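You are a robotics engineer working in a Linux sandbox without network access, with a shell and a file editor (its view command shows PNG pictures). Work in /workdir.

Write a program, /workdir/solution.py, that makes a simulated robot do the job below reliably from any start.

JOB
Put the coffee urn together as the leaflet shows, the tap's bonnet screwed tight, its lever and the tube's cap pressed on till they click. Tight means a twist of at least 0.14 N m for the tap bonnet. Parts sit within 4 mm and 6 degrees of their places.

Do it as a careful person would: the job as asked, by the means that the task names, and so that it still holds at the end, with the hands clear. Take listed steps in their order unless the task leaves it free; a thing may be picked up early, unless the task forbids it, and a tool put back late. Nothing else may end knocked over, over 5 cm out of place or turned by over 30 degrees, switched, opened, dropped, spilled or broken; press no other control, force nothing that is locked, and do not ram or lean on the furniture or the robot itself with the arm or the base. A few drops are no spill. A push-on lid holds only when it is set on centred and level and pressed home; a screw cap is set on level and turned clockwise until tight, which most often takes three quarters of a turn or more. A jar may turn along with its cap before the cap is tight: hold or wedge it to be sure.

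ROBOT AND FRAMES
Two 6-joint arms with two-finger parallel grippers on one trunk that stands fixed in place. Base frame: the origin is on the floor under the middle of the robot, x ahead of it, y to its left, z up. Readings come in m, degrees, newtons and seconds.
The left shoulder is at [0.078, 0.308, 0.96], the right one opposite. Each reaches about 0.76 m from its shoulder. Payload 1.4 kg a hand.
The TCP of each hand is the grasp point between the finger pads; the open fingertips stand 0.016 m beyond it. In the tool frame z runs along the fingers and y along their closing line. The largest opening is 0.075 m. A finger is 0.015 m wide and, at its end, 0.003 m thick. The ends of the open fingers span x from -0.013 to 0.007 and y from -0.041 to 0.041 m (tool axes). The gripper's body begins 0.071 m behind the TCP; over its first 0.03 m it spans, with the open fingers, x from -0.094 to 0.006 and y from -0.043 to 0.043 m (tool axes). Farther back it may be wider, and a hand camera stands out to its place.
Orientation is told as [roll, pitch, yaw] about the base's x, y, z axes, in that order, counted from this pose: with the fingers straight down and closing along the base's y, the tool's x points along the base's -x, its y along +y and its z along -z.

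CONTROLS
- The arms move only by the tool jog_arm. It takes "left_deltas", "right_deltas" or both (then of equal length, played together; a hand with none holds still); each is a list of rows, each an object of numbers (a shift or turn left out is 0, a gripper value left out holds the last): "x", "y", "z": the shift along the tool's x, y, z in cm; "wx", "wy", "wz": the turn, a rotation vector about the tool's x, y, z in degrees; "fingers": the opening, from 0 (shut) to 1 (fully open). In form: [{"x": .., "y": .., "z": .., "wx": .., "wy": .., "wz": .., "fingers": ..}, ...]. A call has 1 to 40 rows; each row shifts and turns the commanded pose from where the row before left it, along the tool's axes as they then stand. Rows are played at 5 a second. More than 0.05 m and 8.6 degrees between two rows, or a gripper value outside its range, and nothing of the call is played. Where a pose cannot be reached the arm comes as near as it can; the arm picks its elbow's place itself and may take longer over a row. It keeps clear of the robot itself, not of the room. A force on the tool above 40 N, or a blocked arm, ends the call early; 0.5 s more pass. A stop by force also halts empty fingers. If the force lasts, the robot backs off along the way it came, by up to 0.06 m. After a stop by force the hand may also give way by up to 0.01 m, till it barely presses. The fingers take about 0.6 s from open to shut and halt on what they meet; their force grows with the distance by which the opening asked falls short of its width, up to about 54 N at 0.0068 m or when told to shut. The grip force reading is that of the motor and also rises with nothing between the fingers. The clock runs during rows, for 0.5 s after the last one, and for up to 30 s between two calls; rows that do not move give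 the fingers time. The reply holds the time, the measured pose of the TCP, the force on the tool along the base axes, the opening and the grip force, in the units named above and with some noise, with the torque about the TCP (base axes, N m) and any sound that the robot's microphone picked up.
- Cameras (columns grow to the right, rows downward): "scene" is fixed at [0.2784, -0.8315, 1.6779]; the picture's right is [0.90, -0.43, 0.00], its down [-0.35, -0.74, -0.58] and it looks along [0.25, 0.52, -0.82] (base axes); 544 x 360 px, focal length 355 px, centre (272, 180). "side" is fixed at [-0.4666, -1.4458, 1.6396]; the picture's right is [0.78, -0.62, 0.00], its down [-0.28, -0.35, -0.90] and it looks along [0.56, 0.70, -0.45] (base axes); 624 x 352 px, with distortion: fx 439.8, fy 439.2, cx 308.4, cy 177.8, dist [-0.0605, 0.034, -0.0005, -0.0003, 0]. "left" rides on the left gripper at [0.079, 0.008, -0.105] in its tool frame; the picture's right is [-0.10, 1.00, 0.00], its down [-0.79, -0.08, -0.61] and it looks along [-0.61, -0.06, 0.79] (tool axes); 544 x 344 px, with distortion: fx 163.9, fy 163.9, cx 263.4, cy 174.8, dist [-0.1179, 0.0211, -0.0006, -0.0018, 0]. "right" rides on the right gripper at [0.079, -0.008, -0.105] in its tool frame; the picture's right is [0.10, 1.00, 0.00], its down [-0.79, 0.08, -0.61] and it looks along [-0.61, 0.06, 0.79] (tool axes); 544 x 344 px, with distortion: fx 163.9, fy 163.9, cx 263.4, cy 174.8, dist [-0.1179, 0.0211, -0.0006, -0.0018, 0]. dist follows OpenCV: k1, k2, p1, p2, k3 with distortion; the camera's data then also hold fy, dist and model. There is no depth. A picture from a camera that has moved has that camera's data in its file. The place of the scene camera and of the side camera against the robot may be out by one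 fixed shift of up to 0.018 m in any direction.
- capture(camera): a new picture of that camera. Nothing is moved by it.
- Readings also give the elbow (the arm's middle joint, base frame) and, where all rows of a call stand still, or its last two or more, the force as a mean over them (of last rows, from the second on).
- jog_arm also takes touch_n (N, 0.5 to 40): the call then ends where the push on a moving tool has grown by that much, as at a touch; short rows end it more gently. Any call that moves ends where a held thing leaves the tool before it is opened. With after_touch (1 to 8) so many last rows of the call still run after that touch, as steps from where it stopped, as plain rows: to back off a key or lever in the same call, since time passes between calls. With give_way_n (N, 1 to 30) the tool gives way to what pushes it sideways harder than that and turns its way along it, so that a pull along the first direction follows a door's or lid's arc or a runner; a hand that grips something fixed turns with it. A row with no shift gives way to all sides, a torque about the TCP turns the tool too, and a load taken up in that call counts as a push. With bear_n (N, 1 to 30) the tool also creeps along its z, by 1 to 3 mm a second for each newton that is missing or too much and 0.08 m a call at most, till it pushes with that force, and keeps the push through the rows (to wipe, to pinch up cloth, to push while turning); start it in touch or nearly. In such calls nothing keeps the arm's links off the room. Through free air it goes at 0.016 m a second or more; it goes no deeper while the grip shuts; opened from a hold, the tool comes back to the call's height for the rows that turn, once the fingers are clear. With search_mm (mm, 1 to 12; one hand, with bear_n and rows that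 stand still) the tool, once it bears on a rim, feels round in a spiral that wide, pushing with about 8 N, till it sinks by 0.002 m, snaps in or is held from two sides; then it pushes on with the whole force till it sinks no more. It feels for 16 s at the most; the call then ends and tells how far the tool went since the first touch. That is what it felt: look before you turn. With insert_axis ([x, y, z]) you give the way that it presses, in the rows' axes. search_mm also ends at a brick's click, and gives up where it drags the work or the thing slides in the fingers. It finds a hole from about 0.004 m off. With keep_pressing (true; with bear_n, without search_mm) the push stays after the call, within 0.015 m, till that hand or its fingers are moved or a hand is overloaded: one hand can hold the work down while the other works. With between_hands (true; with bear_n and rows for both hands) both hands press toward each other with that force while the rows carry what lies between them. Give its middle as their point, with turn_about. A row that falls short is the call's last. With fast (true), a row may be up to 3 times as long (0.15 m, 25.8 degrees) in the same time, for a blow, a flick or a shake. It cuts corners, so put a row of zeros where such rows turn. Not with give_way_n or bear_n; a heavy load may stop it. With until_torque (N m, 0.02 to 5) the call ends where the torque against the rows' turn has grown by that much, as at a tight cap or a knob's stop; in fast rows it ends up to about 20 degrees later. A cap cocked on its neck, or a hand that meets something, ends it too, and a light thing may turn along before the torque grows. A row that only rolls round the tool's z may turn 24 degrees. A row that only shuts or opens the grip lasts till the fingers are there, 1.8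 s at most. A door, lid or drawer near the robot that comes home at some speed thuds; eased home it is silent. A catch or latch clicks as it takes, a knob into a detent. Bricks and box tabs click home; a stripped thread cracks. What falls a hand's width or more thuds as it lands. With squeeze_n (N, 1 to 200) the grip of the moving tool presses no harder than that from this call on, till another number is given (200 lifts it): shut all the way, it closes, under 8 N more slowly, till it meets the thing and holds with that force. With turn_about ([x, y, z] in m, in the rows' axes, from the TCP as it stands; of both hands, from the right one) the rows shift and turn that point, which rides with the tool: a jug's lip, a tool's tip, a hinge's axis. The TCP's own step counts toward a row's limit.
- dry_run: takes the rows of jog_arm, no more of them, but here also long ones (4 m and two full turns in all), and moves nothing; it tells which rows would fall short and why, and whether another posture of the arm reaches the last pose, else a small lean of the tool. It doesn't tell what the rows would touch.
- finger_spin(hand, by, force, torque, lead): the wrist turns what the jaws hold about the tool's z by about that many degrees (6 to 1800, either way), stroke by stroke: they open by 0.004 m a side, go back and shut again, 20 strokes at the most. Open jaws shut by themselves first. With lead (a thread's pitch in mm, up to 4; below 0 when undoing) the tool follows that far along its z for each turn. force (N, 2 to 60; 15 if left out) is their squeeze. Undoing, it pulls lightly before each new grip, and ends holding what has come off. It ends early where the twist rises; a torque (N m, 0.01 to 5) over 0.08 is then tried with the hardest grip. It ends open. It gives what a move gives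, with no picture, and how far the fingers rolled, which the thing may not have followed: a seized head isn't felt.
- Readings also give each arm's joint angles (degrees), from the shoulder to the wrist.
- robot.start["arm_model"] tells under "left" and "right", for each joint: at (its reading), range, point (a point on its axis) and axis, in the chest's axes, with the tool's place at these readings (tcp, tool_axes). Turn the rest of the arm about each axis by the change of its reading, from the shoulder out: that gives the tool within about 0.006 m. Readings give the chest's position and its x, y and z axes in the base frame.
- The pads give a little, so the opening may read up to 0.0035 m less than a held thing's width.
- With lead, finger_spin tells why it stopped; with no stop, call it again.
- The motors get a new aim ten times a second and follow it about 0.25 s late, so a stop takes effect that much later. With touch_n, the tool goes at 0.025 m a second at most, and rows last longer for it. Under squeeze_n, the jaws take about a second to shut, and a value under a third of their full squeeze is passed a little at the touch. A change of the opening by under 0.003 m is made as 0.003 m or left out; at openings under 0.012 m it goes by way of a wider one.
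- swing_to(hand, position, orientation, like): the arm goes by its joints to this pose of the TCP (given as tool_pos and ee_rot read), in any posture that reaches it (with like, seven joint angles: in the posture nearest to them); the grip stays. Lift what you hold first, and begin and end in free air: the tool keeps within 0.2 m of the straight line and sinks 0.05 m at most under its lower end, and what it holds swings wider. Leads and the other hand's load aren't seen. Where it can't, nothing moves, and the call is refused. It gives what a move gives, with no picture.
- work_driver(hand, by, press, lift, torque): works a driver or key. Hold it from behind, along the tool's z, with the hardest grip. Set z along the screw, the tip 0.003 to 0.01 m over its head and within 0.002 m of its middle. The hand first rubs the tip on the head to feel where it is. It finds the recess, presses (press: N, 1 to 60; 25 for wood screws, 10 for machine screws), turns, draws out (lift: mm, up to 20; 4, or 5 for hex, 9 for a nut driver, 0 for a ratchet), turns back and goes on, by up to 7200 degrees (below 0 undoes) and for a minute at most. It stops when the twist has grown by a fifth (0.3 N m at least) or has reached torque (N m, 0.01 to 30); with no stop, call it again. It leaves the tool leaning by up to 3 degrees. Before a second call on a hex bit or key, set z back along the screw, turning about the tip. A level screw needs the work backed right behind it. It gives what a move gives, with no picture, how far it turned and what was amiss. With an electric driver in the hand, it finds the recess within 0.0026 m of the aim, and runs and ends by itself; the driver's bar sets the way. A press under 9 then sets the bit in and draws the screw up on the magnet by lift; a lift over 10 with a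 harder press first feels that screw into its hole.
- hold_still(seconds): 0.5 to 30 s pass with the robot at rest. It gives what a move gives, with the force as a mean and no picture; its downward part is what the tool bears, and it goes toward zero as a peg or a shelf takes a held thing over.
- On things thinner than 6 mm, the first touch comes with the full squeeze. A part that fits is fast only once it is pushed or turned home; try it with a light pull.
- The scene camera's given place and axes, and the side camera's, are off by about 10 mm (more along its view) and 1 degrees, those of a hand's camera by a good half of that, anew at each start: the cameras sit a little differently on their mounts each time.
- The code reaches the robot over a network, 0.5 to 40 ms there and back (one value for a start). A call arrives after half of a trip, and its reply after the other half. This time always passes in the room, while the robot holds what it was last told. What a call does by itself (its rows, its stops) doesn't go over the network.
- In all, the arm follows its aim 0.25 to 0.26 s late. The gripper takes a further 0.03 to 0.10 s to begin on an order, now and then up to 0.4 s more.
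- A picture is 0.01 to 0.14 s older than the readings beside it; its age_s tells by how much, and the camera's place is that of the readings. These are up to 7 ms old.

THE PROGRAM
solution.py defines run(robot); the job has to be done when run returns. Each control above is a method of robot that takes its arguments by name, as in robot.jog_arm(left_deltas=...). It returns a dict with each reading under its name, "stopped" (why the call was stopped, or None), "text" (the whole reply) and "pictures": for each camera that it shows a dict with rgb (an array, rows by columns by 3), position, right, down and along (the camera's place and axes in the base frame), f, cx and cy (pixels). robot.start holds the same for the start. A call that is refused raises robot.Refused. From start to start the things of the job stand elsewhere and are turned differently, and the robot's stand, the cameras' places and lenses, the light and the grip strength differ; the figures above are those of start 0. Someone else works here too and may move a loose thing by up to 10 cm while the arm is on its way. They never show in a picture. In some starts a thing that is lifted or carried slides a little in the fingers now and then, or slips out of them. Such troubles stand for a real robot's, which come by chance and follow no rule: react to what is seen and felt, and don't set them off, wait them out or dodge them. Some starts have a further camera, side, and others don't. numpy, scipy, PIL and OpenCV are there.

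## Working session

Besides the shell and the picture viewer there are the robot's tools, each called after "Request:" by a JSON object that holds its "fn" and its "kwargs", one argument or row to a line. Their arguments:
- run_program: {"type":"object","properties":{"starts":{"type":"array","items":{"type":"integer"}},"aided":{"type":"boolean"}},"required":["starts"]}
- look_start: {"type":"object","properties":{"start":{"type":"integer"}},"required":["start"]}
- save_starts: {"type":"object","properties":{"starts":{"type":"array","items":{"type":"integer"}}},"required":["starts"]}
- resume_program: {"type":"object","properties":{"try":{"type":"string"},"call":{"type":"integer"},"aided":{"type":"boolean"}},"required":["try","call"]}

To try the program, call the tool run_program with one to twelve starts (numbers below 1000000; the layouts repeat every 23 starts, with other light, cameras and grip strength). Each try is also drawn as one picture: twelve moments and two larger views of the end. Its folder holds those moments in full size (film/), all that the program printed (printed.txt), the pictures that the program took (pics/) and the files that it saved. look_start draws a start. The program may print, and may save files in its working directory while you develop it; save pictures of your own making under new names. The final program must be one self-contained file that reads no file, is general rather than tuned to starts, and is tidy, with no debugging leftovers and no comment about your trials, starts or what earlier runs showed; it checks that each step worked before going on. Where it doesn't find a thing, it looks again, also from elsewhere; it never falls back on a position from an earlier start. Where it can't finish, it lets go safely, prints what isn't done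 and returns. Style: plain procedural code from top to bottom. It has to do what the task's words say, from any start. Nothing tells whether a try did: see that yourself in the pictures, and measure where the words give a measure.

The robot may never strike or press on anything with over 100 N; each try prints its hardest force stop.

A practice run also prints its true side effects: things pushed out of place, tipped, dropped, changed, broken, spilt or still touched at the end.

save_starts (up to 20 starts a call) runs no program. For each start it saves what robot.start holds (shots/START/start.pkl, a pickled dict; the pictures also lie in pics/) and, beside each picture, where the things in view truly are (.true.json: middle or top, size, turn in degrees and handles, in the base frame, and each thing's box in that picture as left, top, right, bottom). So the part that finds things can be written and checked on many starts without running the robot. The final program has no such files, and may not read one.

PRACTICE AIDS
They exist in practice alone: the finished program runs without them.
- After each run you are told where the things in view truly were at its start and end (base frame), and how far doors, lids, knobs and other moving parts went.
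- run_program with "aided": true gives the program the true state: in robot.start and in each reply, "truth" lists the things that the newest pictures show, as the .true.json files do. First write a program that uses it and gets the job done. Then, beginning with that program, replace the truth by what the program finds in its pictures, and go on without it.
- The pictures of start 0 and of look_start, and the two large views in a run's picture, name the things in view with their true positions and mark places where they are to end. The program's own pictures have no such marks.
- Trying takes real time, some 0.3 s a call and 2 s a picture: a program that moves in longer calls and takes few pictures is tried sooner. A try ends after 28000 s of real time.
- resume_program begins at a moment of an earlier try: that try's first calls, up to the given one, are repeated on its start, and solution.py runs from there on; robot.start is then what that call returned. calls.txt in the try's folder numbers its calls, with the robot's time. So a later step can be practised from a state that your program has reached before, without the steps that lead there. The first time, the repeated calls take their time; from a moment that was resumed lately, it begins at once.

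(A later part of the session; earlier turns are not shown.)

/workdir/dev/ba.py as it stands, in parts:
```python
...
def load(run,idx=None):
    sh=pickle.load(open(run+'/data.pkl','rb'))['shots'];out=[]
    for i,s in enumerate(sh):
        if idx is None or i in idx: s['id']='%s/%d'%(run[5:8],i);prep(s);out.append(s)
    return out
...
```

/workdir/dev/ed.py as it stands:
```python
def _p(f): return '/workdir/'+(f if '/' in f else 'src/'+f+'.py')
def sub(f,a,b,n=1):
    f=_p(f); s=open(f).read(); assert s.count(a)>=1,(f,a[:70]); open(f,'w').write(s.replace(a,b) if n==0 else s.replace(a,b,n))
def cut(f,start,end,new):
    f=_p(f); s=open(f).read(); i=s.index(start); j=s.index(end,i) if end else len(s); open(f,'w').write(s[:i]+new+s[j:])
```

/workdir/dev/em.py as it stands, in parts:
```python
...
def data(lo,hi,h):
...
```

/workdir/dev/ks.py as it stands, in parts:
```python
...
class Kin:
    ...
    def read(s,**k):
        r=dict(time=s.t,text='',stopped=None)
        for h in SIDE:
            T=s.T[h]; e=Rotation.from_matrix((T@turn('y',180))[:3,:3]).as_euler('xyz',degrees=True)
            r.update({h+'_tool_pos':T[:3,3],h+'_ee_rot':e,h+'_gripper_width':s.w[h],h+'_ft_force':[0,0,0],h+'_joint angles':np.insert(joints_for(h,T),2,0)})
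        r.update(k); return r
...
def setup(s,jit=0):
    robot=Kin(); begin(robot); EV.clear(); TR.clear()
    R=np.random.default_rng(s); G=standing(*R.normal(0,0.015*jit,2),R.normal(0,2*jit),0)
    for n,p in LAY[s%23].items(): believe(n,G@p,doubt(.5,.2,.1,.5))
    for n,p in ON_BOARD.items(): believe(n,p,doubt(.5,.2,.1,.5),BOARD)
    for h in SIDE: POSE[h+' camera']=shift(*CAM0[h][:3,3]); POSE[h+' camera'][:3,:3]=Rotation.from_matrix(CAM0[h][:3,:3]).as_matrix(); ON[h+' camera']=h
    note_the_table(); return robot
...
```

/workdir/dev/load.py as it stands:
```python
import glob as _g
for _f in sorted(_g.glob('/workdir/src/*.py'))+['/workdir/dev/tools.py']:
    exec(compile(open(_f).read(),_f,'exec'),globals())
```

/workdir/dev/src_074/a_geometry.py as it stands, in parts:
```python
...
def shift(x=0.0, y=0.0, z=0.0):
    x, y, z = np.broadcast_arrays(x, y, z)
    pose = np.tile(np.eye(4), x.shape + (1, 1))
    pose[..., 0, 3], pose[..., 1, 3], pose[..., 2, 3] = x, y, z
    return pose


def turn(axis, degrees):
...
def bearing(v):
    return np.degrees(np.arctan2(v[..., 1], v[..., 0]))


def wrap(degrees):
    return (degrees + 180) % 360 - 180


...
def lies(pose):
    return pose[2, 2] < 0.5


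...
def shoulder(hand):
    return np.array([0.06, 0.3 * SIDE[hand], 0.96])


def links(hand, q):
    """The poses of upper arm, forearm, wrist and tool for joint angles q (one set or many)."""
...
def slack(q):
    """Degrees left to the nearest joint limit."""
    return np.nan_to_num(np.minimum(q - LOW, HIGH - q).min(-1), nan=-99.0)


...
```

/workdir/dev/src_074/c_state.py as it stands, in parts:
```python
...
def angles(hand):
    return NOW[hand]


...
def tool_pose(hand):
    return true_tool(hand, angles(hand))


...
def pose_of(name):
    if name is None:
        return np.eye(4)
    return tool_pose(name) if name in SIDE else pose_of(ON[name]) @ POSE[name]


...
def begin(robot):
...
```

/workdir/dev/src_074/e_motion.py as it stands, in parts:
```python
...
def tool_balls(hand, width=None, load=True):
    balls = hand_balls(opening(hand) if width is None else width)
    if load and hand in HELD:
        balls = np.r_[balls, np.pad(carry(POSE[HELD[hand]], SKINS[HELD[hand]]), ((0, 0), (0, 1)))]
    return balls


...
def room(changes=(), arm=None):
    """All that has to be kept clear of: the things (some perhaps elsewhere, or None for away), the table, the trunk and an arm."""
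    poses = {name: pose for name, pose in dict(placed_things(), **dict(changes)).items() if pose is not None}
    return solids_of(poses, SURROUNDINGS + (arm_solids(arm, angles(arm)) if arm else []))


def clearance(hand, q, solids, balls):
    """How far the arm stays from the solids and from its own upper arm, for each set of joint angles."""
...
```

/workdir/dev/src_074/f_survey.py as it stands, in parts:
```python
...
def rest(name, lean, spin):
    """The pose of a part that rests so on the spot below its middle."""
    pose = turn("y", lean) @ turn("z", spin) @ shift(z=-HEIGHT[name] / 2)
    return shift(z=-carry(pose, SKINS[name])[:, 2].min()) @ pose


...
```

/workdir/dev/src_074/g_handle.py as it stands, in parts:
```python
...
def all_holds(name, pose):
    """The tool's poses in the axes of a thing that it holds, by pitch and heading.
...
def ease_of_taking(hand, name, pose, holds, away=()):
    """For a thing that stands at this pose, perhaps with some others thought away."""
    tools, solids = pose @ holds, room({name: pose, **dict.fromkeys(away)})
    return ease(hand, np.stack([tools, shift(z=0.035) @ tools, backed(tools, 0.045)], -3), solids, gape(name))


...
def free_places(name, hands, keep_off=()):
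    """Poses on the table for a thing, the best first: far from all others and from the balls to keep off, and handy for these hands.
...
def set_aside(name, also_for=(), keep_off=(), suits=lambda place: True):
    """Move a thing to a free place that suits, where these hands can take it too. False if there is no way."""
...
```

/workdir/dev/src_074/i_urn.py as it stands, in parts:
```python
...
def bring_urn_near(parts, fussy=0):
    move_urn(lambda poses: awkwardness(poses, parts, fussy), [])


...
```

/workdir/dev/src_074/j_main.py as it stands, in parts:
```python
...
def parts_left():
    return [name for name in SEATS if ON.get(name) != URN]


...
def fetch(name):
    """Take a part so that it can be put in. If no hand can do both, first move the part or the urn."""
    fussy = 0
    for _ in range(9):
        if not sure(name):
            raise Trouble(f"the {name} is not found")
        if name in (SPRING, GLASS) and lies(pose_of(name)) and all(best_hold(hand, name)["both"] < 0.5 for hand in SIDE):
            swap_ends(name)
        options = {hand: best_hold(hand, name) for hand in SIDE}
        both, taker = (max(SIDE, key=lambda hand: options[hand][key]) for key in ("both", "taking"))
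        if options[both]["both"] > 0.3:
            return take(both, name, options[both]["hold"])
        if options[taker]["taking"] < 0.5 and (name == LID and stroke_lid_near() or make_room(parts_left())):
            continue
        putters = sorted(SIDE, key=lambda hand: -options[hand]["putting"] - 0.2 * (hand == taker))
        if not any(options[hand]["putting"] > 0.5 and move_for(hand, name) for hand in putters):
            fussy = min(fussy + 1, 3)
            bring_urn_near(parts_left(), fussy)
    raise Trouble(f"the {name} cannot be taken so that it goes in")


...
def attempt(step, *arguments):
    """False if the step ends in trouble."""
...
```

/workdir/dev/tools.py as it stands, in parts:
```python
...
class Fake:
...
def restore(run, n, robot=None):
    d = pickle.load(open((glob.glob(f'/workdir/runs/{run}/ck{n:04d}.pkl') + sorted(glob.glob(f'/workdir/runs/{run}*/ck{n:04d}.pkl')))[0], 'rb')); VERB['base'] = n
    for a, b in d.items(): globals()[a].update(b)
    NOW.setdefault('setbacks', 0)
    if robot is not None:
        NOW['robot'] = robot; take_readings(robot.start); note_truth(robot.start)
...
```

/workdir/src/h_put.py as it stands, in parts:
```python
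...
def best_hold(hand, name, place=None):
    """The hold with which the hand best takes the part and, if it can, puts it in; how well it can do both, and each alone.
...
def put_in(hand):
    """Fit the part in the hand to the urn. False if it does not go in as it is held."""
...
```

```bash
cd /workdir && cat dev/kl.py | cut -c1-220; cat dev/slips.py | cut -c1-200 | head -30; grep -n "def resume" -A16 dev/tools.py | cut -c1-200; cat src/i_urn.py | cut -c1-200
```

```text
# kinematic test of taking lying parts: python3 dev/kl.py NAME "range(..)"
import sys
args=sys.argv[1:]; __name__='x'
exec(open('/workdir/dev/ks.py').read())
import io, contextlib
def report(t): pass
def approach(hand,name,hold,width):
    NOW['w']=width-0.016; _approach(hand,name,hold,width); EV.append('%s:%.0f/h%.0f'%(hand[0].upper(),bearing(-hold[2,[2,0]]),1000*hold[2,3]))
def set_down(hand,spot):
    n=HELD[hand]; _set_down(hand,spot); v=POSE[n][:3,3]-shoulder(hand); EV.append('(%.2f %s r%.0f)'%(length(v[:2]),'b%.0f'%wrap(bearing(POSE[n][:,2])-bearing(v)) if lies(POSE[n]) else 'up',angles(hand)[5]))
def state_before(s,name):
    f=f'/tmp/kl_{s}.pkl'; robot=setup(s); NOW.update({'urn is near':True,'setbacks':0})
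    if not os.path.exists(f):
        bring_urn_near(parts_left()); pickle.dump((POSE,ON),open(f,'wb')); robot=setup(s); NOW.update({'urn is near':True,'setbacks':0})
    p,o=pickle.load(open(f,'rb')); POSE.update(p); ON.update(o)
    for n in SEATS:
        if n==name: break
        believe(n,SEATS[n][0],doubt(.5,.2,.1,.5),URN)
    return robot
for nm in args[0].split(','):
  name=globals()[nm]; out=[]
  for s in eval(args[1]):
    robot=state_before(s%23,name); R=np.random.default_rng(s); a=pose_of(name)[:2,3]; b=(pose_of(URN)@SEATS[name][0])[:2,3]
    while True:
        xy=a+R.uniform()*(b-a)+R.normal(0,.065,2); P=standing(*xy,R.uniform(0,360))@rest(name,*RESTS[name][0])
        if distances(solids_of({n:p for n,p in placed_things().items() if n!=name}),carry(P,SKINS[name])).min()>0.002 and on_table(P[:3,3])>-0.04: break
    believe_resting(name,P); NOW['setbacks']=2; EV.clear(); t0=time.time(); gap=distances(solids_of({n:p for n,p in placed_things().items() if n!=name}),carry(P,SKINS[name])).min()
    buf=io.StringIO()
    with contextlib.redirect_stdout(buf):
        try:
            while ON[name]!=URN and NOW['setbacks']<3: NOW['setbacks']+=not attempt(next_step)
        except RuntimeError: print('RUNTIME')
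    ok=ON[name]==URN; out.append(sum(':' in e for e in EV) if ok else 0)
    if not ok or len(args)>2: print(' ',nm,s,'ok' if ok else 'FAIL','gap %.0f'%(1000*gap),'xy',np.round(xy,2),'b%.0f'%bearing(P[:,2]),'%.0fs'%(time.time()-t0),' '.join(EV)[:90],'|',buf.getvalue().strip().split('\n')[-1][
  print(nm,out,flush=True)
# true movement of held parts in the hand: python3 dev/slips.py RUNPREFIX
import os,sys; os.environ['KIN']='1'
exec(open('/workdir/dev/load.py').read())
for run in sorted(glob.glob('/workdir/runs/'+sys.argv[1]+'*')):
    d=pickle.load(open(run+'/data.pkl','rb')); begin(Fake(d['start'])); last=None; out=''
    for s in d['shots']:
        h=s['cam']; n=s['held'].get(h)
        if not n or n not in s['truth']:
            if not s['held']: last=None
            continue
        POSE.update(s['pose']); ON.update(s['on']); BENT.update(s['bent']); take_readings(s['read'])
        g=true_pose(s['truth'][URN])[:3,3]-pose_of(URN)[:3,3]; T=tool_pose(h)
        p=carry(inverse(T),(np.array(s['truth'][n]['centre'])-g)[None])[0]
        if last is None or last[0]!=n:
            last=(n,POSE[n].copy()); out+='\n  %s p%.0f @%d:'%(n.split()[-1],np.degrees(np.arccos(-POSE[n][2,2])),s['n'])
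        p0=carry(last[1],np.array([[0,0,SKINS[n][:,2].max()/2]]))[0]
        v=1000*turn('z',90-bearing(T[:,1]))[:3,:3]@T[:3,:3]@(p-p0)
        out+=' %.0f,%.0f/%d'%(v[0],v[2],round(s['truth'][n].get('tilt',0)-np.degrees(np.arccos(min(1,(T@last[1])[2,2])))))
    print(run.split('/')[-1],out.replace('-0','0'))
115:def resume(robot, run, n, main):
116-    restore(run, n, robot)
117-    try: main()
118-    finally: pickle.dump(dict(log=LOG, shots=SHOTS, start=dict(robot.start)), open('data.pkl', 'wb'))
119-import glob
120-def rel(name, to=None):
121-    "true place of a thing in the urn's true axes (mm)"
122-    t = TRUTH[name]; U = true_pose(TRUTH[URN]); c = carry(inverse(U), np.array([t['centre']]))[0]
123-    return '%s true in urn %s z %s tilt %s yaw %.0f' % (name, np.round(1000 * c[:2], 1), np.round(1000 * (np.array(t['foot_top_z']) - TABLE), 1), t.get('tilt'), wrap(t['yaw'] - TRUTH[URN]['yaw']))
124-def est(name):
125-    P = relative(URN, name)[0]; return '%s est in urn %s tilt %.1f' % (name, np.round(1000 * P[:3, 3], 1), np.degrees(np.arccos(min(1, P[2, 2]))))
126-
127-# ---- step notes
128-def both(name):
129-    return (est(name) + ' | ' + rel(name)[len(name) + 1:]) if name in TRUTH and URN in TRUTH and name in POSE else (est(name) if name in POSE and URN in POSE else name)
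130-def state(hand):
131-    r = NOW['reading']; heard = [l for l in r['text'].split('\n') if l.startswith('heard')]


# ---------------------------------------------------------------- bringing the urn within reach
#
# Held by its tap or a handle, the urn slides like a trailer: it rolls toward the hand and turns about a point beyond its axis.

# The places to hold it by: where, the width there (m), the hand's headings and its pitches.
URN_GRIPS = [(TAP @ shift(z=0.098), 0.0306, range(135, 226, 15), range(20, 71, 10))] + [
    (shift(0, 0.122 * side, 0.2158) @ turn("x", -side * lean), 0.012, (0, 180), range(-20, 61, 20)) for side in (-1, 1) for lean in (20, 45, 70)]
URN_BULK = np.array([(0, 0, 20, 95), (125, 0, 80, 15), (165, 0, 70, 25), (0, -110, 215, 35), (0, 110, 215, 35)]) / 1000
WORK_ROOM = np.array([(0, 0, 20, 105), (165, 0, 50, 50), (190, 0, 150, 75), (0, -110, 215, 45), (0, 110, 215, 45)]) / 1000
HAND_BULK = np.array([(-5, 0, -25, 25), (-50, 0, -88, 52), (-44, 0, -150, 40), (75, 0, -110, 30)]) / 1000
# How far from the shoulder a part's seat may lie for easy work, and how far round the urn (degrees).
HANDY = {PLUNGER: (0.55, 85), SPRING: (0.55, 85), BONNET: (0.53, 72), LEVER: (0.55, 85), GLASS: (0.6, 110), CAP: (0.56, 110),
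         STEM: (0.58, 180), BASKET: (0.57, 180), SPREADER: (0.56, 180), LID: (0.6, 180)}


def urn_as_built():
    return {name: pose_of(name) for name in POSE if URN in (name, ON.get(name))}


def urn_holds():
    """The holds that keep the hand clear of the urn itself, with the pose of the point that it turns about, and the width."""
    own, result = solids_of(urn_as_built()), []
    for place, width, headings, pitches in URN_GRIPS:
        balls, pivot = hand_balls(width + 0.016), turn("z", bearing(place[:2, 3])) @ shift(-0.08 ** 2 / length(place[:2, 3]))
        holds = place @ pointing(*np.reshape(np.meshgrid(headings, pitches), (2, -1))) @ shift(0.002, 0, -0.004)
        gaps = (distances(own, carry(pose_of(URN) @ holds, balls[:, :3])) - balls[:, 3]).min(1)
        result += [(hold, pivot, width) for hold in holds[gaps > 0.004]]
    return map(np.array, zip(*result))


def awkwardness(poses, parts, fussy):
    """What it costs, counted in strokes, to fit these parts with the urn at each pose; the first part may be fussy."""
    total = 100 * np.maximum(0.09 - on_table(poses[:, :3, 3]), 0)
    for name in [name for name in parts if name in POSE]:
        seats, costs = (poses @ SEATS[name][0])[:, :2, 3], []
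        far, round_ = HANDY[name] - fussy * (name == parts[0]) * np.array([0.025, 18])
        fetch = {hand: length(pose_of(name)[:2, 3] - shoulder(hand)[:2]) for hand in SIDE}
        for hand in SIDE:
            reach = length(seats - shoulder(hand)[:2])
            behind = np.abs(wrap(bearing(seats - poses[:, :2, 3]) - bearing(shoulder(hand) - poses[:, :3, 3]))) - round_
            handed = fetch[hand] > max(0.64, min(fetch.values()))
            costs.append((np.maximum(np.abs(reach - far + 0.13) - 0.13, 0) / 0.025) ** 2 + (np.maximum(behind, 0) / 15) ** 2
                         + handed * (20 if name in ON_BOARD or fussy and name == parts[0] else 6 if name == LID else 2))
        total = total + np.min(costs, 0)
    return total


def can_follow(hand, tools, solids):
    """Which rows of tool poses the arm can pass through, with room to back off at both ends."""
    q = aim(hand, backed(tools[:, [0, -1]], 0.045))
    able = (slack(aim(hand, tools)) > 8).all(1) & (slack(q) > 5).all(1)
    able[able] = (clearance(hand, q[able].reshape(-1, 6), solids, HAND_BULK).reshape(-1, 2) > 0.005).all(1)
    return able


def plan_strokes(cost_at, stuck):
    """The cheapest of many random series of strokes: for each the hand, the hold, its width and the urn's poses; and the things in their way."""
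    holds, pivots, widths = urn_holds()
    things = [name for name in placed_things() if name not in urn_as_built()]
    loose = np.array([name in GRIPS and ON[name] is None and name not in stuck for name in things])
    prices, fixed = np.where(loose, 2.0, 1000.0), solids_of({name: pose_of(name) for name in np.array(things)[~loose]}, SURROUNDINGS)

    def gaps(poses, balls):
        points = carry(poses, balls[:, :3])
        return np.stack([(distances(solids_of({name: pose_of(name)}), points, 0.17) - balls[:, 3]).min(-1) for name in things], -1)

    start, count, steps = pose_of(URN)[None], 30000, 8
    ends, costs, blocked, series = start, np.zeros(1), np.zeros((1, len(things)), bool), [[]]
    best, least = (cost_at(start)[0], [], blocked[0]), np.minimum(gaps(start, URN_BULK) - 0.001, 0.012)
    for _ in range(3):
        before, k, hands = RANDOM.integers(len(ends), size=count), RANDOM.integers(len(holds), size=count), RANDOM.choice(list(SIDE), count)
        turns = np.linspace(*RANDOM.normal(0, 9, (2, count)), steps, axis=1)
        pulls, yaws = RANDOM.uniform(0, 0.03, (count, 1)), np.cumsum(turns, 1)
        x, y = (np.cumsum(pulls * f(np.radians(yaws - turns / 2)), 1) for f in (np.cos, np.sin))
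        paths = (ends[before] @ pivots[k])[:, None] @ standing(*np.pad([x, y, yaws], ((0, 0), (0, 0), (1, 0))), 0) @ inverse(pivots[k])[:, None]
        tools, keep = paths @ holds[k, None], np.zeros(count, bool)
        for hand in SIDE:
            keep[hands == hand] = can_follow(hand, tools[hands == hand], fixed)
        if not keep.any():
            break
        before, k, hands, paths, tools = before[keep], k[keep], hands[keep], paths[keep], tools[keep]
        swept, pulled = gaps(paths[:, 1:], URN_BULK), np.cumsum(length(np.diff(tools[..., :3, 3], axis=1)), 1)
        blocked = blocked[before] | (swept < least).any(1) | (gaps(tools, HAND_BULK) < 0.012).any(1)
        risk = (np.maximum(least + 0.003 + 0.25 * pulled[..., None] - swept, 0) * ~(blocked & loose)[:, None]).max((1, 2))
        costs = costs[before] + 1 + pulled[:, -1] + (risk / 0.02) ** 2
        series = [series[b] + [(hand, holds[i], widths[i], path)] for b, hand, i, path in zip(before, hands, k, paths)]
        at_last = blocked | (gaps(paths[:, -1], WORK_ROOM) < 0.012)
        spent, cramped = costs + blocked @ prices, (at_last & ~blocked) @ prices
        totals = spent + cramped + cost_at(paths[:, -1])
        if totals.min() < best[0]:
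            best = totals.min(), series[totals.argmin()], at_last[totals.argmin()]
        keep = np.argsort(totals - np.maximum(cramped - 30, 0) + 50 * (spent + 1 > best[0]))[:300]
        ends, costs, blocked, series = paths[keep, -1], costs[keep], blocked[keep], [series[i] for i in keep]
    return best[1], [name for name, hit in zip(things, best[2]) if hit]


def haul(hand, hold, width, path):
    """Slide the urn through these poses. Held high up, it is lifted a little, or it would tip before it slides."""
    path = inverse(pose_of(URN)) @ path
    approach(hand, URN, hold, width + 0.016)
    set_fingers(hand, 0, squeeze_n=50)
    if abs(opening(hand) - width) < 0.005:
        start, tool = pose_of(URN), tool_pose(hand)
        path = [a @ nudge(share * apart(a, b)) for a, b in zip(path, path[1:]) for share in (1 / 3, 2 / 3, 1)]
        tow(hand, start @ np.array(path) @ inverse(start) @ tool, 9 if hold[2, 3] > 0.15 else 2)
        POSE[URN] = upright(tool_pose(hand) @ inverse(tool) @ start)
    ASTRAY.add(URN)
    set_fingers(hand, width + 0.016)
    slide(hand, backed(tool_pose(hand), 0.06))
    take_stock()


def move_urn(cost_at, stuck):
    """Slide and turn the urn to a pose of low cost, and first move what is in its way, unless that is stuck."""
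    for _ in range(12):
        strokes, in_the_way = plan_strokes(cost_at, stuck)
        if not strokes:
            return
        if in_the_way:
            balls = [(path, URN_BULK) for _, _, _, path in strokes] + [(path @ hold, HAND_BULK) for _, hold, _, path in strokes]
            balls += [(strokes[-1][3][-1:], WORK_ROOM)]
            balls = [np.r_[point, ball[3]] for poses, group in balls for points in carry(poses, group[:, :3]) for point, ball in zip(points, group)]
            if in_the_way[0] not in GRIPS or not sure(in_the_way[0]) or not set_aside(in_the_way[0], keep_off=balls):
                stuck.append(in_the_way[0])
        else:
            haul(*strokes[0])


def bring_urn_near(parts, fussy=0):
    move_urn(lambda poses: awkwardness(poses, parts, fussy), [])


def ways_to_take(name, away):
    """For a few holds on a part that would be free with these things away: the balls that the arm fills."""
    holds, ways = all_holds(name, pose_of(name)).reshape(-1, 4, 4), []
    for hand in SIDE:
        merit = ease_of_taking(hand, name, pose_of(name), holds, away)
        for hold in RANDOM.permutation(holds[merit > max(0.5, 0.7 * merit.max())])[:6]:
            ways.append(np.column_stack(arm_balls(hand, aim(hand, pose_of(name) @ hold), HAND_BULK)))
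    return np.array(ways)


def crowding(poses, ways):
    """What it costs that the urn, at each pose, stands too close to all these ways of the arm."""
    gaps = distances(solids_of(urn_as_built()), carry((pose_of(URN) @ inverse(poses))[:, None], ways[..., :3])) - ways[..., 3]
    return 600 * np.maximum(0.025 - gaps.min(2).max(1), 0)


def make_room(parts):
    """Move something that keeps the hands from the first of these parts: a loose thing near it, or else the urn. False if that is no help."""
    name = parts[0]
    loose = [other for other in GRIPS if other != name and sure(other) and ON[other] is None]
    loose.sort(key=lambda other: length(relative(name, other)[0][:3, 3]))
    for k, other in enumerate(loose):
        ways = ways_to_take(name, loose[:k + 1])
        if len(ways):
            if set_aside(other, keep_off=ways[0]):
                return True
            break
    for away in ([], loose):
        ways = ways_to_take(name, away + list(urn_as_built()))
        if len(ways):
            move_urn(lambda poses: awkwardness(poses, parts, 0) + crowding(poses, ways), [name])
            return True
    return False
```

```bash
cd /workdir && grep -h "RECOVER" runs/0*/notes.txt | cut -c1-90 | head -40; grep -l "slipped out" runs/0*/printed.txt | wc -l; grep -h "slipped out" runs/0*/printed.txt | sort | uniq -c
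```

```text
69 138s RECOVERED [] [('coffee urn', [0.605, -0.093, 0.87], 0)]
339 547s RECOVERED [] []
106 190s RECOVERED [] [('coffee urn', [0.5, 0.051, 0.87], 0)]
159 279s RECOVERED ['tap plunger'] [('tap plunger', [0.424, 0.196, 0.789], 0)]
112 180s RECOVERED [] [('tap bonnet', [0.496, 0.342, 0.749], 0)]
171 294s RECOVER coffee basket False  others ['0.26(1.132 0.299 0.775 t0 b0)', '0.26(1.115
201 361s RECOVER coffee basket False  others ['0.30(1.085 -0.057 0.786 t10 b39)', '0.28(1.
229 425s RECOVER coffee basket False  others ['0.25(1.078 0.082 0.788 t12 b-24)', '0.24(1.
290 541s RECOVER spreader plate False  others ['0.53(0.525 0.045 0.748 t0 b0)', '0.40(0.96
327 626s RECOVER spreader plate False  others ['0.53(0.525 0.045 0.748 t0 b0)', '0.39(0.95
364 711s RECOVER spreader plate False  others ['0.53(0.525 0.045 0.748 t0 b0)', '0.41(0.50
422 823s RECOVER urn lid True 0.73(0.864 0.325 0.788 t3 b-166) others ['0.80(0.862 0.326 0
96 165s RECOVER tap plunger True 0.96(0.456 0.327 0.767 t0 b167) others ['0.96(0.456 0.327
171 270s RECOVER tap spring True 0.84(0.337 0.238 0.770 t90 b1) others ['0.84(0.337 0.238 
219 369s RECOVER tap bonnet True 0.97(0.443 0.283 0.749 t0 b106) others ['0.98(0.443 0.282
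283 473s RECOVER tap lever True 0.98(0.589 0.232 0.748 t98 b-70) others ['0.98(0.589 0.232
404 688s RECOVER sight tube True 0.97(0.375 0.126 0.746 t90 b24) others ['0.97(0.375 0.126
465 825s RECOVER tube cap True 0.82(0.317 -0.085 0.752 t0 b-175) others ['0.90(0.316 -0.08
671 1081s RECOVER pump stem False  others ['0.65(0.281 0.095 0.757 t97 b-83)', '0.62(0.320
694 1135s RECOVER pump stem False  others ['0.55(0.817 -0.585 0.757 t97 b-170)', '0.52(0.8
723 1202s RECOVER pump stem False  others ['0.51(0.287 -0.049 0.757 t97 b92)', '0.49(0.291
516 772s RECOVER spreader plate True 0.92(0.691 0.024 0.748 t0 b-93) others ['0.92(0.693 0
428 644s RECOVER spreader plate True 0.95(0.355 -0.495 0.748 t0 b112) others ['0.96(0.354 
495 711s RECOVER urn lid True 0.95(0.697 0.277 0.764 t0 b-176) others ['0.95(0.697 0.277 0
305 454s RECOVER tap bonnet True 0.97(0.441 0.080 0.749 t0 b24) others ['0.97(0.441 0.080 
354 558s RECOVER tap bonnet True 0.97(0.441 0.080 0.749 t0 b6) others ['0.97(0.441 0.080 0
401 660s RECOVER tap bonnet True 0.97(0.442 0.079 0.749 t0 b-0) others ['0.97(0.442 0.079 
478 791s RECOVER tap bonnet True 0.97(0.445 0.076 0.749 t0 b-4) others ['0.97(0.445 0.076 
406 613s RECOVER coffee basket True 0.85(0.621 -0.212 0.777 t2 b151) others ['0.85(0.621 -
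341 538s RECOVER tube cap True 0.97(0.336 -0.167 0.752 t0 b-63) others ['0.97(0.337 -0.168
85 160s RECOVER tap plunger True 0.75(0.455 0.194 0.789 t0 b166) others ['0.75(0.455 0.194
487 717s RECOVER spreader plate True 0.97(0.402 -0.506 0.748 t0 b-55) others ['0.97(0.402 
115 226s RECOVER sight tube False  others ['0.35(0.319 0.076 0.746 t90 b-100)', '0.34(0.31
143 288s RECOVER sight tube False  others ['0.34(-0.092 -0.203 0.828 t0 b0)', '0.34(-0.090
180 359s RECOVER sight tube False  others ['0.28(0.583 -0.078 0.746 t90 b-161)', '0.28(0.5
211 420s RECOVER sight tube False  others ['0.44(-0.101 -0.328 0.828 t0 b0)', '0.41(-0.103
239 474s RECOVER sight tube False  others ['0.48(-0.099 -0.302 0.828 t0 b0)', '0.48(-0.098
276 544s RECOVER sight tube False  others ['0.52(0.339 0.214 0.746 t90 b-96)', '0.49(0.338
316 624s RECOVER sight tube False  others ['0.38(0.318 0.060 0.746 t90 b-99)', '0.34(0.324
353 705s RECOVER sight tube False  others ['0.33(0.325 0.021 0.746 t90 b-97)', '0.33(0.319
40
      2 Setback: the coffee basket has slipped out of the left hand
      9 Setback: the coffee basket has slipped out of the right hand
      5 Setback: the pump stem has slipped out of the left hand
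     10 Setback: the pump stem has slipped out of the right hand
      7 Setback: the sight tube has slipped out of the left hand
      4 Setback: the sight tube has slipped out of the right hand
      7 Setback: the spreader plate has slipped out of the left hand
     10 Setback: the spreader plate has slipped out of the right hand
      4 Setback: the tap bonnet has slipped out of the left hand
      2 Setback: the tap bonnet has slipped out of the right hand
      7 Setback: the tap lever has slipped out of the left hand
      7 Setback: the tap plunger has slipped out of the left hand
      5 Setback: the tap spring has slipped out of the left hand
      4 Setback: the tube cap has slipped out of the left hand
      6 Setback: the tube cap has slipped out of the right hand
     10 Setback: the urn lid has slipped out of the left hand
      3 Trouble: the pump stem has slipped out of the right hand
      1 Trouble: the tap lever has slipped out of the left hand
```

```bash
cd /workdir && sed -e 's/xy=a+R.uniform()\*(b-a)+R.normal(0,.065,2); P=standing(\*xy,R.uniform(0,360))@rest/xy=a+R.uniform()**2*(b-a)+R.normal(0,.04,2); P=standing(*xy,R.uniform(0,360))@shift(0.1)@rest/; s/on_table(P\[:3,3\])>-0.04/(on_table(P[:3,3])>-0.04)/' dev/kl.py > dev/kl2.py && export OMP_NUM_THREADS=1 OPENBLAS_NUM_THREADS=1 && (timeout 560 python3 dev/kl2.py STEM "range(0,46,2)" > /tmp/a.txt 2>&1 & timeout 560 python3 dev/kl2.py STEM "range(1,46,2)" > /tmp/b.txt 2>&1; wait; cat /tmp/a.txt /tmp/b.txt | cut -c1-200)
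```

```text
  STEM 12 FAIL gap 6 xy [ 0.59 -0.23] b-43 114s R:60/h216 (handle 0.52 -0.02 -124) | the pump stem cannot be taken so that it goes in
STEM [2, 2, 2, 1, 1, 1, 0, 2, 2, 2, 2, 1, 2, 1, 2, 2, 1, 2, 2, 2, 2, 2, 3]
  STEM 33 FAIL gap 19 xy [ 0.4  -0.22] b92 4s R:85/h179 | the right arm finds no free way
  STEM 35 FAIL gap 100 xy [ 0.66 -0.43] b-33 89s R:40/h217 (handle 0.52 -0.02 -172) | the pump stem cannot be taken so that it goes in
STEM [2, 2, 1, 2, 1, 2, 2, 2, 1, 2, 2, 3, 2, 2, 3, 2, 0, 0, 2, 2, 3, 2, 2]
```

```bash
cd /workdir && grep -n "def restore" -A16 dev/tools.py | cut -c1-220; grep -n "class Fake" -A10 dev/tools.py | cut -c1-200; cat src/e_motion.py | cut -c1-200
```

```text
109:def restore(run, n, robot=None):
110-    d = pickle.load(open((glob.glob(f'/workdir/runs/{run}/ck{n:04d}.pkl') + sorted(glob.glob(f'/workdir/runs/{run}*/ck{n:04d}.pkl')))[0], 'rb')); VERB['base'] = n
111-    for a, b in d.items(): globals()[a].update(b)
112-    NOW.setdefault('setbacks', 0)
113-    if robot is not None:
114-        NOW['robot'] = robot; take_readings(robot.start); note_truth(robot.start)
115-def resume(robot, run, n, main):
116-    restore(run, n, robot)
117-    try: main()
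118-    finally: pickle.dump(dict(log=LOG, shots=SHOTS, start=dict(robot.start)), open('data.pkl', 'wb'))
119-import glob
120-def rel(name, to=None):
121-    "true place of a thing in the urn's true axes (mm)"
122-    t = TRUTH[name]; U = true_pose(TRUTH[URN]); c = carry(inverse(U), np.array([t['centre']]))[0]
123-    return '%s true in urn %s z %s tilt %s yaw %.0f' % (name, np.round(1000 * c[:2], 1), np.round(1000 * (np.array(t['foot_top_z']) - TABLE), 1), t.get('tilt'), wrap(t['yaw'] - TRUTH[URN]['yaw']))
124-def est(name):
125-    P = relative(URN, name)[0]; return '%s est in urn %s tilt %.1f' % (name, np.round(1000 * P[:3, 3], 1), np.degrees(np.arccos(min(1, P[2, 2]))))
70:class Fake:
71-    class Refused(Exception): pass
72-    def __init__(s, start): s.start = start
73-def mont(ims, out='/workdir/pics/a.png', cols=3, scale=1.0, labels=None):
74-    import sys; sys.path.insert(0, '/workdir/dev'); import mont as M; M.mont(ims, out, cols, scale, labels)
75-
76-# ---- overlays, checkpoints
77-import os
78-VERB = dict(fit=[], on=True, base=0)
79-_trial = trial
80-def trial(picture, name, *a, **k):


# ---------------------------------------------------------------- keeping clear

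def solids_of(poses, more=()):
    """The solids of these things, as the inverses of their poses and their sizes."""
    solids = [(pose @ s["at"], s["size"]) for name, pose in poses.items() for s in SHAPES[name]]
    solids += [(s["at"], s["size"]) for s in more]
    return inverse(np.array([s[0] for s in solids])), np.array([s[1] for s in solids])


def distances(solids, points, most=0.1):
    """From each point to the nearest solid; negative inside."""
    back, size = solids
    flat = points.reshape(-1, 3)
    low, high = flat.min(0), flat.max(0)
    centres = -np.einsum("sji,sj->si", back[:, :3, :3], back[:, :3, 3])
    near = length(centres - np.clip(centres, low, high)) < length(size[:, :3]) + most
    back, size = back[near].astype(np.float32), size[near].astype(np.float32)[..., None]
    x, y, z = (np.abs(back[:, k, :3] @ flat.T.astype(np.float32) + back[:, k, 3:]) for k in range(3))
    r = np.sqrt(x * x + y * y)
    side = np.maximum(np.maximum(x - size[:, 0], y - size[:, 1]), np.maximum(r - size[:, 3], size[:, 4] - r))
    z -= size[:, 2]
    gap = np.sqrt(np.maximum(side, 0) ** 2 + np.maximum(z, 0) ** 2) + np.minimum(np.maximum(side, z), 0)
    return gap.min(0, initial=most).reshape(points.shape[:-1])


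def skin(solid):
    """Points all over a solid."""
    hx, hy, hz, radius, _ = solid["size"]
    around = np.linspace(0, 2 * np.pi, max(6, int(min(radius, 0.1) * 360)), endpoint=False)
    ring = [(radius * np.cos(a), radius * np.sin(a)) for a in around] if radius < 1 else [(i * hx, j * hy) for i in (-1, 1) for j in (-1, 1)]
    levels = np.linspace(-hz, hz, int(hz / 0.012) + 2) if hz > 0.003 else [-hz]
    return carry(solid["at"], np.array([(x, y, z) for x, y in ring for z in levels]))


SKINS = {name: np.concatenate([skin(solid) for solid in SHAPES[name]]) for name in SHAPES}
HEIGHT = {name: SKINS[name][:, 2].max() for name in SHAPES}


def placed_things():
    return {name: pose_of(name) for name in SHAPES if name in POSE and name not in HELD.values()}


def arm_balls(hand, q, tool_balls):
    """Centres and radii of the balls of an arm, from the forearm on, at joint angles q."""
    frames = links(hand, q)[1:3] + (true_tool(hand, q),)
    groups = ARM_BALLS[1:] + [tool_balls]
    return np.concatenate([carry(f, g[:, :3]) for f, g in zip(frames, groups)], -2), np.concatenate([g[:, 3] for g in groups])


def tool_balls(hand, width=None, load=True):
    balls = hand_balls(opening(hand) if width is None else width)
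    if load and hand in HELD:
        balls = np.r_[balls, np.pad(carry(POSE[HELD[hand]], SKINS[HELD[hand]]), ((0, 0), (0, 1)))]
    return balls


def arm_solids(hand, q):
    """An arm as a few solids, for the other arm to keep clear of."""
    upper, fore, wrist, tool = links(hand, q)
    return [tube(50, -50, 310, at=upper), tube(45, 0, 285, at=fore @ shift(z=0.06) @ turn("y", 90)), block(65, 38, -38, 80, at=wrist @ shift(0.03)),
            block(52, 60, -170, -45, at=tool @ shift(-0.044)), block(20, 50, -45, 16, at=tool @ shift(-0.012)), block(50, 25, -135, -85, at=tool @ shift(0.055))]


def room(changes=(), arm=None):
    """All that has to be kept clear of: the things (some perhaps elsewhere, or None for away), the table, the trunk and an arm."""
    poses = {name: pose for name, pose in dict(placed_things(), **dict(changes)).items() if pose is not None}
    return solids_of(poses, SURROUNDINGS + (arm_solids(arm, angles(arm)) if arm else []))


def clearance(hand, q, solids, balls):
    """How far the arm stays from the solids and from its own upper arm, for each set of joint angles."""
    q = np.atleast_2d(q)
    result = np.full(len(q), -1.0)
    ahead = (turn("z", SIDE[hand] * q[:, 0]) @ shift(*-shoulder(hand)) @ links(hand, q)[2])[:, 0, 3]
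    usable = np.flatnonzero((slack(q) > 0) & (ahead > 0.08))
    for part in np.array_split(usable, len(usable) // 40 + 1) if len(usable) else ():
        centres, radii = arm_balls(hand, q[part], balls)
        result[part] = (distances(solids, centres) - radii).min(1)
        own = carry(inverse(links(hand, q[part])[0]), centres[:, 9:])
        own[..., 2] -= np.clip(own[..., 2], -0.05, UPPER_ARM)
        result[part] = np.minimum(result[part], (length(own) - radii[9:]).min(1) - 0.06)
    return result


def between(a, b, step=1.5):
    return np.linspace(a, b, int(np.abs(b - a).max() / step) + 2)


def route(hand, start, goal, solids, balls, margin):
    """Waypoints in joint space from start to goal that keep the margin, or None (two trees grown toward each other)."""
    at_ends = clearance(hand, np.array([start, goal]), solids, balls)

    def free_share(a, b):
        line = between(a, b)
        need = np.minimum(margin, np.min([gap - 0.002 + 0.0006 * np.abs(line - end).max(1) for gap, end in zip(at_ends, (start, goal))], 0))
        for k in range(0, len(line), 20):
            bad = np.flatnonzero(clearance(hand, line[k:k + 20], solids, balls) < need[k:k + 20])
            if len(bad):
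                return max(0, k + bad[0] - 2) / (len(line) - 1)
        return 1.0

    def grow(tree, toward):
        nearest = int(np.argmin([length(node - toward) for node, _ in tree]))
        share = free_share(tree[nearest][0], toward)
        if share > 0:
            tree.append((tree[nearest][0] + share * (toward - tree[nearest][0]), nearest))
        return share

    def branch(tree):
        nodes, k = [], len(tree) - 1
        while k is not None:
            nodes.append(tree[k][0])
            k = tree[k][1]
        return nodes

    trees = [[(start, None)], [(goal, None)]]
    if grow(trees[0], goal) == 1:
        return [goal]
    for attempt in range(600):
        mine, theirs = trees[attempt % 2], trees[1 - attempt % 2]
        near = start + RANDOM.uniform() * (goal - start) if attempt % 4 < 2 else mine[RANDOM.integers(len(mine))][0]
        sample = np.clip(near + RANDOM.normal([0, -8, -4, 0, 0, 0], [12, 16, 16, 16, 10, 14]) * (1 + attempt / 200), LOW + 3, HIGH - 3)
        if grow(mine, sample) > 0 and grow(theirs, mine[-1][0]) == 1:
            break
    else:
        return None
    path = branch(trees[0])[::-1] + branch(trees[1])[1:]
    for _ in range(25):
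        i, j = np.sort(RANDOM.uniform(0, len(path) - 1, 2))
        a, b = (path[int(k)] + k % 1 * (path[int(k) + 1] - path[int(k)]) for k in (i, j))
        if int(i) < int(j) and free_share(a, b) == 1:
            path = path[:int(i) + 1] + [a, b] + path[int(j) + 1:]
    kept = [start]
    for node, after in zip(path[1:], path[2:]):
        if free_share(kept[-1], after) < 1:
            kept.append(node)
    return kept[1:] + [goal]


# ---------------------------------------------------------------- moving

def rows_along(poses):
    steps = []
    for a, b in zip(poses, poses[1:]):
        way = apart(a, b)
        count = int(max(length(way[:3]) / 0.048, np.degrees(length(way[3:])) / 8.4)) + 1
        steps += [apart(a @ nudge(way * k / count), a @ nudge(way * (k + 1) / count)) for k in range(count)]
    return [dict(zip(("x", "y", "z", "wx", "wy", "wz"), map(float, np.r_[100 * s[:3], np.degrees(s[3:])]))) for s in steps]


def jog(hand, rows, **options):
    """Play the rows; the reply of the last call."""
    for k in range(0, len(rows), 40):
        reply = call("jog_arm", **{f"{hand}_deltas": rows[k:k + 40]}, **options)
        if reply["stopped"]:
            break
    return reply


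def follow(hand, waypoints, pace=1.0):
    """Go through waypoints in joint space, starting and ending gently."""
    q = np.concatenate([between(a, b, 0.25) for a, b in zip([angles(hand)] + waypoints, waypoints)])
    tools = links(hand, q)[3]
    moved = np.diff(tools, axis=0)
    cost = np.maximum(length(moved[:, :3, 3]) / 0.04, np.linalg.norm(moved[:, :3, :3], axis=(1, 2)) / 0.185) / pace
    cost = np.r_[0, np.cumsum(cost)]
    marks = np.r_[0, np.linspace(0.4, cost[-1] - 0.4, int(cost[-1]) + 2), cost[-1]] if cost[-1] > 1 else np.array([0, 0.5, 1]) * cost[-1]
    q = np.stack([np.interp(marks, cost, column) for column in q.T], 1)
    return jog(hand, rows_along(links(hand, q)[3]) + [{}])


def travel(hand, goal, margin=0.02):
    """Take the arm round everything to these joint angles."""
    solids, balls = room(arm=OTHER[hand]), tool_balls(hand)
    if clearance(hand, goal, solids, balls)[0] < 0:
        raise Trouble(f"the {hand} arm has no room where it is to go")
    for _ in range(3):
        if np.abs(angles(hand) - goal).max() < 1.5:
            return
        path = route(hand, angles(hand), goal, solids, balls, margin) or route(hand, angles(hand), goal, solids, balls, margin / 2)
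        if path is None:
            raise Trouble(f"the {hand} arm finds no free way")
        reply = follow(hand, path, 0.7 if hand in HELD else 1.0)
        if reply["stopped"]:
            raise Trouble(f"the {hand} arm was stopped: {reply['stopped']}")


def slide(hand, goal, step=0.02, degrees=5, rest=1, **options):
    """Take the true tool straight to a pose."""
    start, way = tool_pose(hand), apart(tool_pose(hand), goal)
    count = int(max(length(way[:3]) / step, np.degrees(length(way[3:])) / degrees)) + 1
    poses = [as_read(hand, start @ nudge(way * k / count)) for k in range(1, count + 1)]
    return jog(hand, rows_along([read_tool(hand)] + poses) + [{}] * rest, **options)


def glide(hand, goal, step=0.02):
    """Slide through what should be free air."""
    reply = slide(hand, goal, step)
    if reply["stopped"]:
        raise Trouble(f"the {hand} hand was stopped: {reply['stopped']}")


def lower(hand, goal):
    """Take the tool gently down to a pose, or as far as it goes. The soft wrist may stray to the side on the way."""
    left = np.inf
    for _ in range(4):
        slide(hand, goal, 0.004, touch_n=6)
        off = (tool_pose(hand) - goal)[:3, 3]
        before, left = left, max(off[2], length(off[:2]) - 0.001)
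        if left < 0.0015 or before - left < 0.001:
            break


def pushing(hand, q, force):
    """The pose to order so that the soft arm, standing at q, pushes with this force (base axes)."""
    tips = links(hand, q + 0.01 * np.eye(7, 6))[3][:, :3] @ [0, 0, 0.01, 1]
    torques = (tips[:6] - tips[6]) @ force / np.radians(0.01)
    return links(hand, np.clip(q + np.degrees(torques / STIFFNESS), LOW, HIGH))[3]


def tow(hand, tools, lift):
    """Take the tool through these poses against a steady load, lifting with this force. Make up for how far it trails,
    and ease off at the end."""
    ordered = pushing(hand, angles(hand), lift * UP)
    if jog(hand, rows_along([read_tool(hand), ordered]) + [{}])["stopped"]:
        return
    for part in np.array_split(tools, 3) + [tools[-1:]]:
        poses = [read_tool(hand)] + [as_read(hand, tool) for tool in part]
        ordered = ordered @ inverse(poses[0]) @ poses[-1]
        if jog(hand, rows_along(poses) + [{}])["stopped"]:
            return
    jog(hand, rows_along([ordered, read_tool(hand)]) + [{}])


def set_fingers(hand, width, **options):
    return jog(hand, [{"fingers": float(np.clip(width / OPEN, 0, 1))}], **options)
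```

```bash
cd /workdir && cat > /tmp/t449.py <<'E'
import os; os.environ['KIN']='1'
exec(open('/workdir/dev/load.py').read())
d=pickle.load(open('/workdir/runs/081_start449/data.pkl','rb')); begin(Fake(d['start'])); restore('081_start449',156)
P=pose_of(STEM); print(np.round(P[:3,3],3), np.round(P[:3,2],2))
for h in (20,25,30,35,45,60,80):
    LOWER_GRIPS[STEM]=[h]
    holds=all_holds(STEM,P); n=len(holds)//2; holds=holds[n:]
    for away in ((),(BASKET,),(BASKET,LEAFLET)):
        m=ease_of_taking('right',STEM,P,holds,away); k=np.unravel_index(m.argmax(),m.shape)
        print(h,len(away),'%.2f'%m.max(),np.r_[-135:-20:5, 25:136:5][k[0]],HEADINGS[k[1]], 'slack %.1f'%slack(aim('right',P@holds)).max(), end=' | ')
    print()
E
python3 /tmp/t449.py | cut -c1-200
```

```text
[ 0.715 -0.304  0.768] [ 0.92 -0.37 -0.12]
20 0 -1.00 -135 0.0 slack 40.4 | 20 1 -1.00 -135 0.0 slack 40.4 | 20 2 -1.00 -135 0.0 slack 40.4 | 
25 0 -1.00 -135 0.0 slack 38.8 | 25 1 -1.00 -135 0.0 slack 38.8 | 25 2 -1.00 -135 0.0 slack 38.8 | 
30 0 -1.00 -135 0.0 slack 36.5 | 30 1 -1.00 -135 0.0 slack 36.5 | 30 2 -1.00 -135 0.0 slack 36.5 | 
35 0 -0.17 125 70.0 slack 33.5 | 35 1 -0.17 125 70.0 slack 33.5 | 35 2 -0.17 125 70.0 slack 33.5 | 
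45 0 1.41 135 60.0 slack 30.3 | 45 1 1.41 135 60.0 slack 30.3 | 45 2 1.41 135 60.0 slack 30.3 | 
60 0 0.81 135 60.0 slack 30.4 | 60 1 0.81 135 60.0 slack 30.4 | 60 2 0.81 135 60.0 slack 30.4 | 
80 0 -1.00 -135 0.0 slack 25.6 | 80 1 -1.00 -135 0.0 slack 25.6 | 80 2 -1.00 -135 0.0 slack 25.6 | 
```

```bash
cd /workdir && cat > /tmp/t449.py <<'E'
import os; os.environ['KIN']='1'
exec(open('/workdir/dev/load.py').read())
d=pickle.load(open('/workdir/runs/081_start449/data.pkl','rb')); begin(Fake(d['start'])); restore('081_start449',156)
P=pose_of(STEM); hand='right'; name=STEM
holds=all_holds(STEM,P); taking=ease_of_taking(hand,name,P,holds); PI=np.tile(np.r_[-135:-20:5, 25:136:5],4)
rows=np.flatnonzero(taking.max(1)>0.5); print([(r//46,PI[r],round(taking[r].max(),1)) for r in rows])
pl=free_places(name,[hand,hand]); print(len(pl))
for p in pl[38::5]:
    m=ease_of_taking(hand,name,p,holds[rows]).max(1)
    v=p[:3,3]-shoulder(hand)
    print(np.round(p[:2,3],2), lies(p), round(wrap(bearing(p[:,2])-bearing(v))), np.round(m,1), round(best_hold(hand,name,p)['both'],2))
print()
for spot in pl[:40:10]:
  for across in (-70,-50,-30,0,30,50,70):
    p=spot @ turn("z", bearing(spot[:3, 3] - shoulder(hand)) + across) @ rest(name, *RESTS[name][0])
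    print(np.round(spot[:2,3],2),across,np.round(ease_of_taking(hand,name,p,holds[rows]).max(1),1), round(best_hold(hand,name,p)['both'],2))
E
python3 /tmp/t449.py | cut -c1-200
```

```text
[(np.int64(3), np.int64(130), np.float64(0.9)), (np.int64(3), np.int64(135), np.float64(1.4))]
29

[ 0.66 -0.38] -70 [1.4 1.2] -1.02
[ 0.66 -0.38] -50 [1.6 1.4] -1.02
[ 0.66 -0.38] -30 [1.6 1.5] -1.02
[ 0.66 -0.38] 0 [1.6 1.5] -1.02
[ 0.66 -0.38] 30 [1.6 1.5] -1.02
[ 0.66 -0.38] 50 [1.6 1.4] -1.02
[ 0.66 -0.38] 70 [1.5 1.4] -1.02
[ 0.64 -0.34] -70 [1.5 1.3] -1.02
[ 0.64 -0.34] -50 [1.6 1.4] -1.02
[ 0.64 -0.34] -30 [1.6 1.5] -1.02
[ 0.64 -0.34] 0 [1.6 1.5] -1.02
[ 0.64 -0.34] 30 [1.6 1.5] -1.02
[ 0.64 -0.34] 50 [1.6 1.4] -1.02
[ 0.64 -0.34] 70 [1.5 1.4] -1.02
[ 0.66 -0.47] -70 [1.6 1.5] -1.02
[ 0.66 -0.47] -50 [1.6 1.5] -1.02
[ 0.66 -0.47] -30 [-1. -1.] -1.02
[ 0.66 -0.47] 0 [-1. -1.] -1.02
[ 0.66 -0.47] 30 [-1. -1.] -1.02
[ 0.66 -0.47] 50 [-1. -1.] -1.02
[ 0.66 -0.47] 70 [-1. -1.] -1.02
```

```bash
cd /workdir && python3 - <<'E'
exec(open('/workdir/dev/ed.py').read())
sub('j_main','''            fussy = min(fussy + 1, 3)
            bring_urn_near(parts_left(), fussy)
''','''            fussy = min(fussy + 1, 3)
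            if not (fussy == 1 and lies(pose_of(name)) and set_aside(name)):   # one that lies may need a further change of hold
                bring_urn_near(parts_left(), fussy)
''')
E
sed -i "s/NOW\['setbacks'\]<3/NOW['setbacks']<5/" dev/kl2.py
export OMP_NUM_THREADS=1 OPENBLAS_NUM_THREADS=1
cat > /tmp/k449.py <<'E'
import sys; sys.argv=['x','STEM','[]']
exec(open('/workdir/dev/kl2.py').read())
robot=setup(12); d=pickle.load(open('/workdir/runs/081_start449/ck0156.pkl','rb'))
for n in SHAPES:
    if n in d['POSE']: POSE[n]=d['POSE'][n]; ON[n]=d['ON'][n]
NOW.update({'urn is near':True,'setbacks':2})
while ON[STEM]!=URN and NOW['setbacks']<4:
    NOW['setbacks']+=not attempt(lambda: (fetch(STEM), put_in(ON[STEM])))
print(ON[STEM],EV)
E
(timeout 500 python3 dev/kl2.py STEM "[12,33,35]" v > /tmp/a.txt 2>&1 & timeout 500 python3 /tmp/k449.py > /tmp/b.txt 2>&1; wait; cat /tmp/a.txt /tmp/b.txt | cut -c1-240)
```

```text
  STEM 12 ok gap 6 xy [ 0.59 -0.23] b-43 22s R:90/h78 (0.63 b-108 r98) R:-50/h51 (0.42 up r68) R:50/h184 | 
  STEM 33 FAIL gap 19 xy [ 0.4  -0.22] b92 10s R:85/h179 | the right arm finds no free way
  STEM 35 FAIL gap 100 xy [ 0.66 -0.43] b-33 261s R:60/h216 (handle 0.53 -0.04 -176) | the pump stem cannot be taken so that it goes in
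STEM [3, 0, 0]
STEM []
Setback: the pump stem cannot be taken so that it goes in
Setback: the pump stem cannot be taken so that it goes in
None ['L:40/h100', '(tap 0.53 0.00 -163)', 'R:30/h100', '(tap 0.53 0.02 179)']
```

```bash
cd /workdir && export OMP_NUM_THREADS=1 OPENBLAS_NUM_THREADS=1
cat > /tmp/k33.py <<'E'
import sys; sys.argv=['x','STEM','[33]']
exec(open('/workdir/dev/kl2.py').read())
h='right'; q=angles(h); print(HELD, np.round(q), slack(q), LOW, HIGH)
print(clearance(h,q,room(arm='left'),tool_balls(h)), np.round(tool_pose(h),2))
print((turn("z", SIDE[h] * q[0]) @ shift(*-shoulder(h)) @ links(h, q)[2])[0, 3])
E
cat > /tmp/t449.py <<'E'
import os; os.environ['KIN']='1'
exec(open('/workdir/dev/load.py').read())
d=pickle.load(open('/workdir/runs/081_start449/data.pkl','rb')); begin(Fake(d['start'])); restore('081_start449',156)
P=pose_of(STEM); hand='right'; name=STEM
holds=all_holds(STEM,P); taking=ease_of_taking(hand,name,P,holds); PI=np.tile(np.r_[-135:-20:5, 25:136:5],4)
rows=np.flatnonzero(taking.max(1)>0.5)
pl=free_places(name,[hand]); print(len(pl))
for p in pl:
  if lies(p):
    m=ease_of_taking(hand,name,p,holds[rows]).max(1)
    v=p[:3,3]-shoulder(hand)
    print(np.round(p[:2,3],2), lies(p), round(wrap(bearing(p[:,2])-bearing(v))), np.round(m,1), round(best_hold(hand,name,p)['both'],2))
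E
(python3 /tmp/k33.py > /tmp/a.txt 2>&1 & python3 /tmp/t449.py > /tmp/b.txt 2>&1; wait; cat /tmp/a.txt /tmp/b.txt | cut -c1-200)
```

```text
  STEM 33 FAIL gap 19 xy [ 0.4  -0.22] b92 9s R:85/h179 | the right arm finds no free way
STEM [0]
{'right': 'pump stem'} [ 46.  59.  62.  67.  98. -45.] 20.92664184906866 [-148.  -88.   22.  -88.    2. -118.] [173. 118. 175.  88. 178. 118.]
[0.0165] [[ 0.03 -1.    0.01  0.39]
 [-0.98 -0.03 -0.21 -0.03]
 [ 0.21  0.   -0.98  0.79]
 [ 0.    0.    0.    1.  ]]
0.47559830874924963
29
[ 0.69 -0.29] True -108 [-1. -1.] -1.02
[ 0.66 -0.47] True 108 [-1. -1.] -1.02
[ 0.51 -0.09] True -111 [-1. -1.] -1.02
[ 0.56 -0.27] True 111 [-1. -1.] -1.02
[ 0.65 -0.29] True -109 [-1. -1.] -1.02
[ 0.62 -0.47] True 109 [-1. -1.] -1.02
[ 0.57 -0.07] True -110 [-1. -1.] -1.02
[ 0.62 -0.25] True 110 [-1. -1.] -1.02
[ 0.66 -0.21] True -109 [-1. -1.] -1.02
[ 0.66 -0.39] True 109 [-1. -1.] -1.02
```

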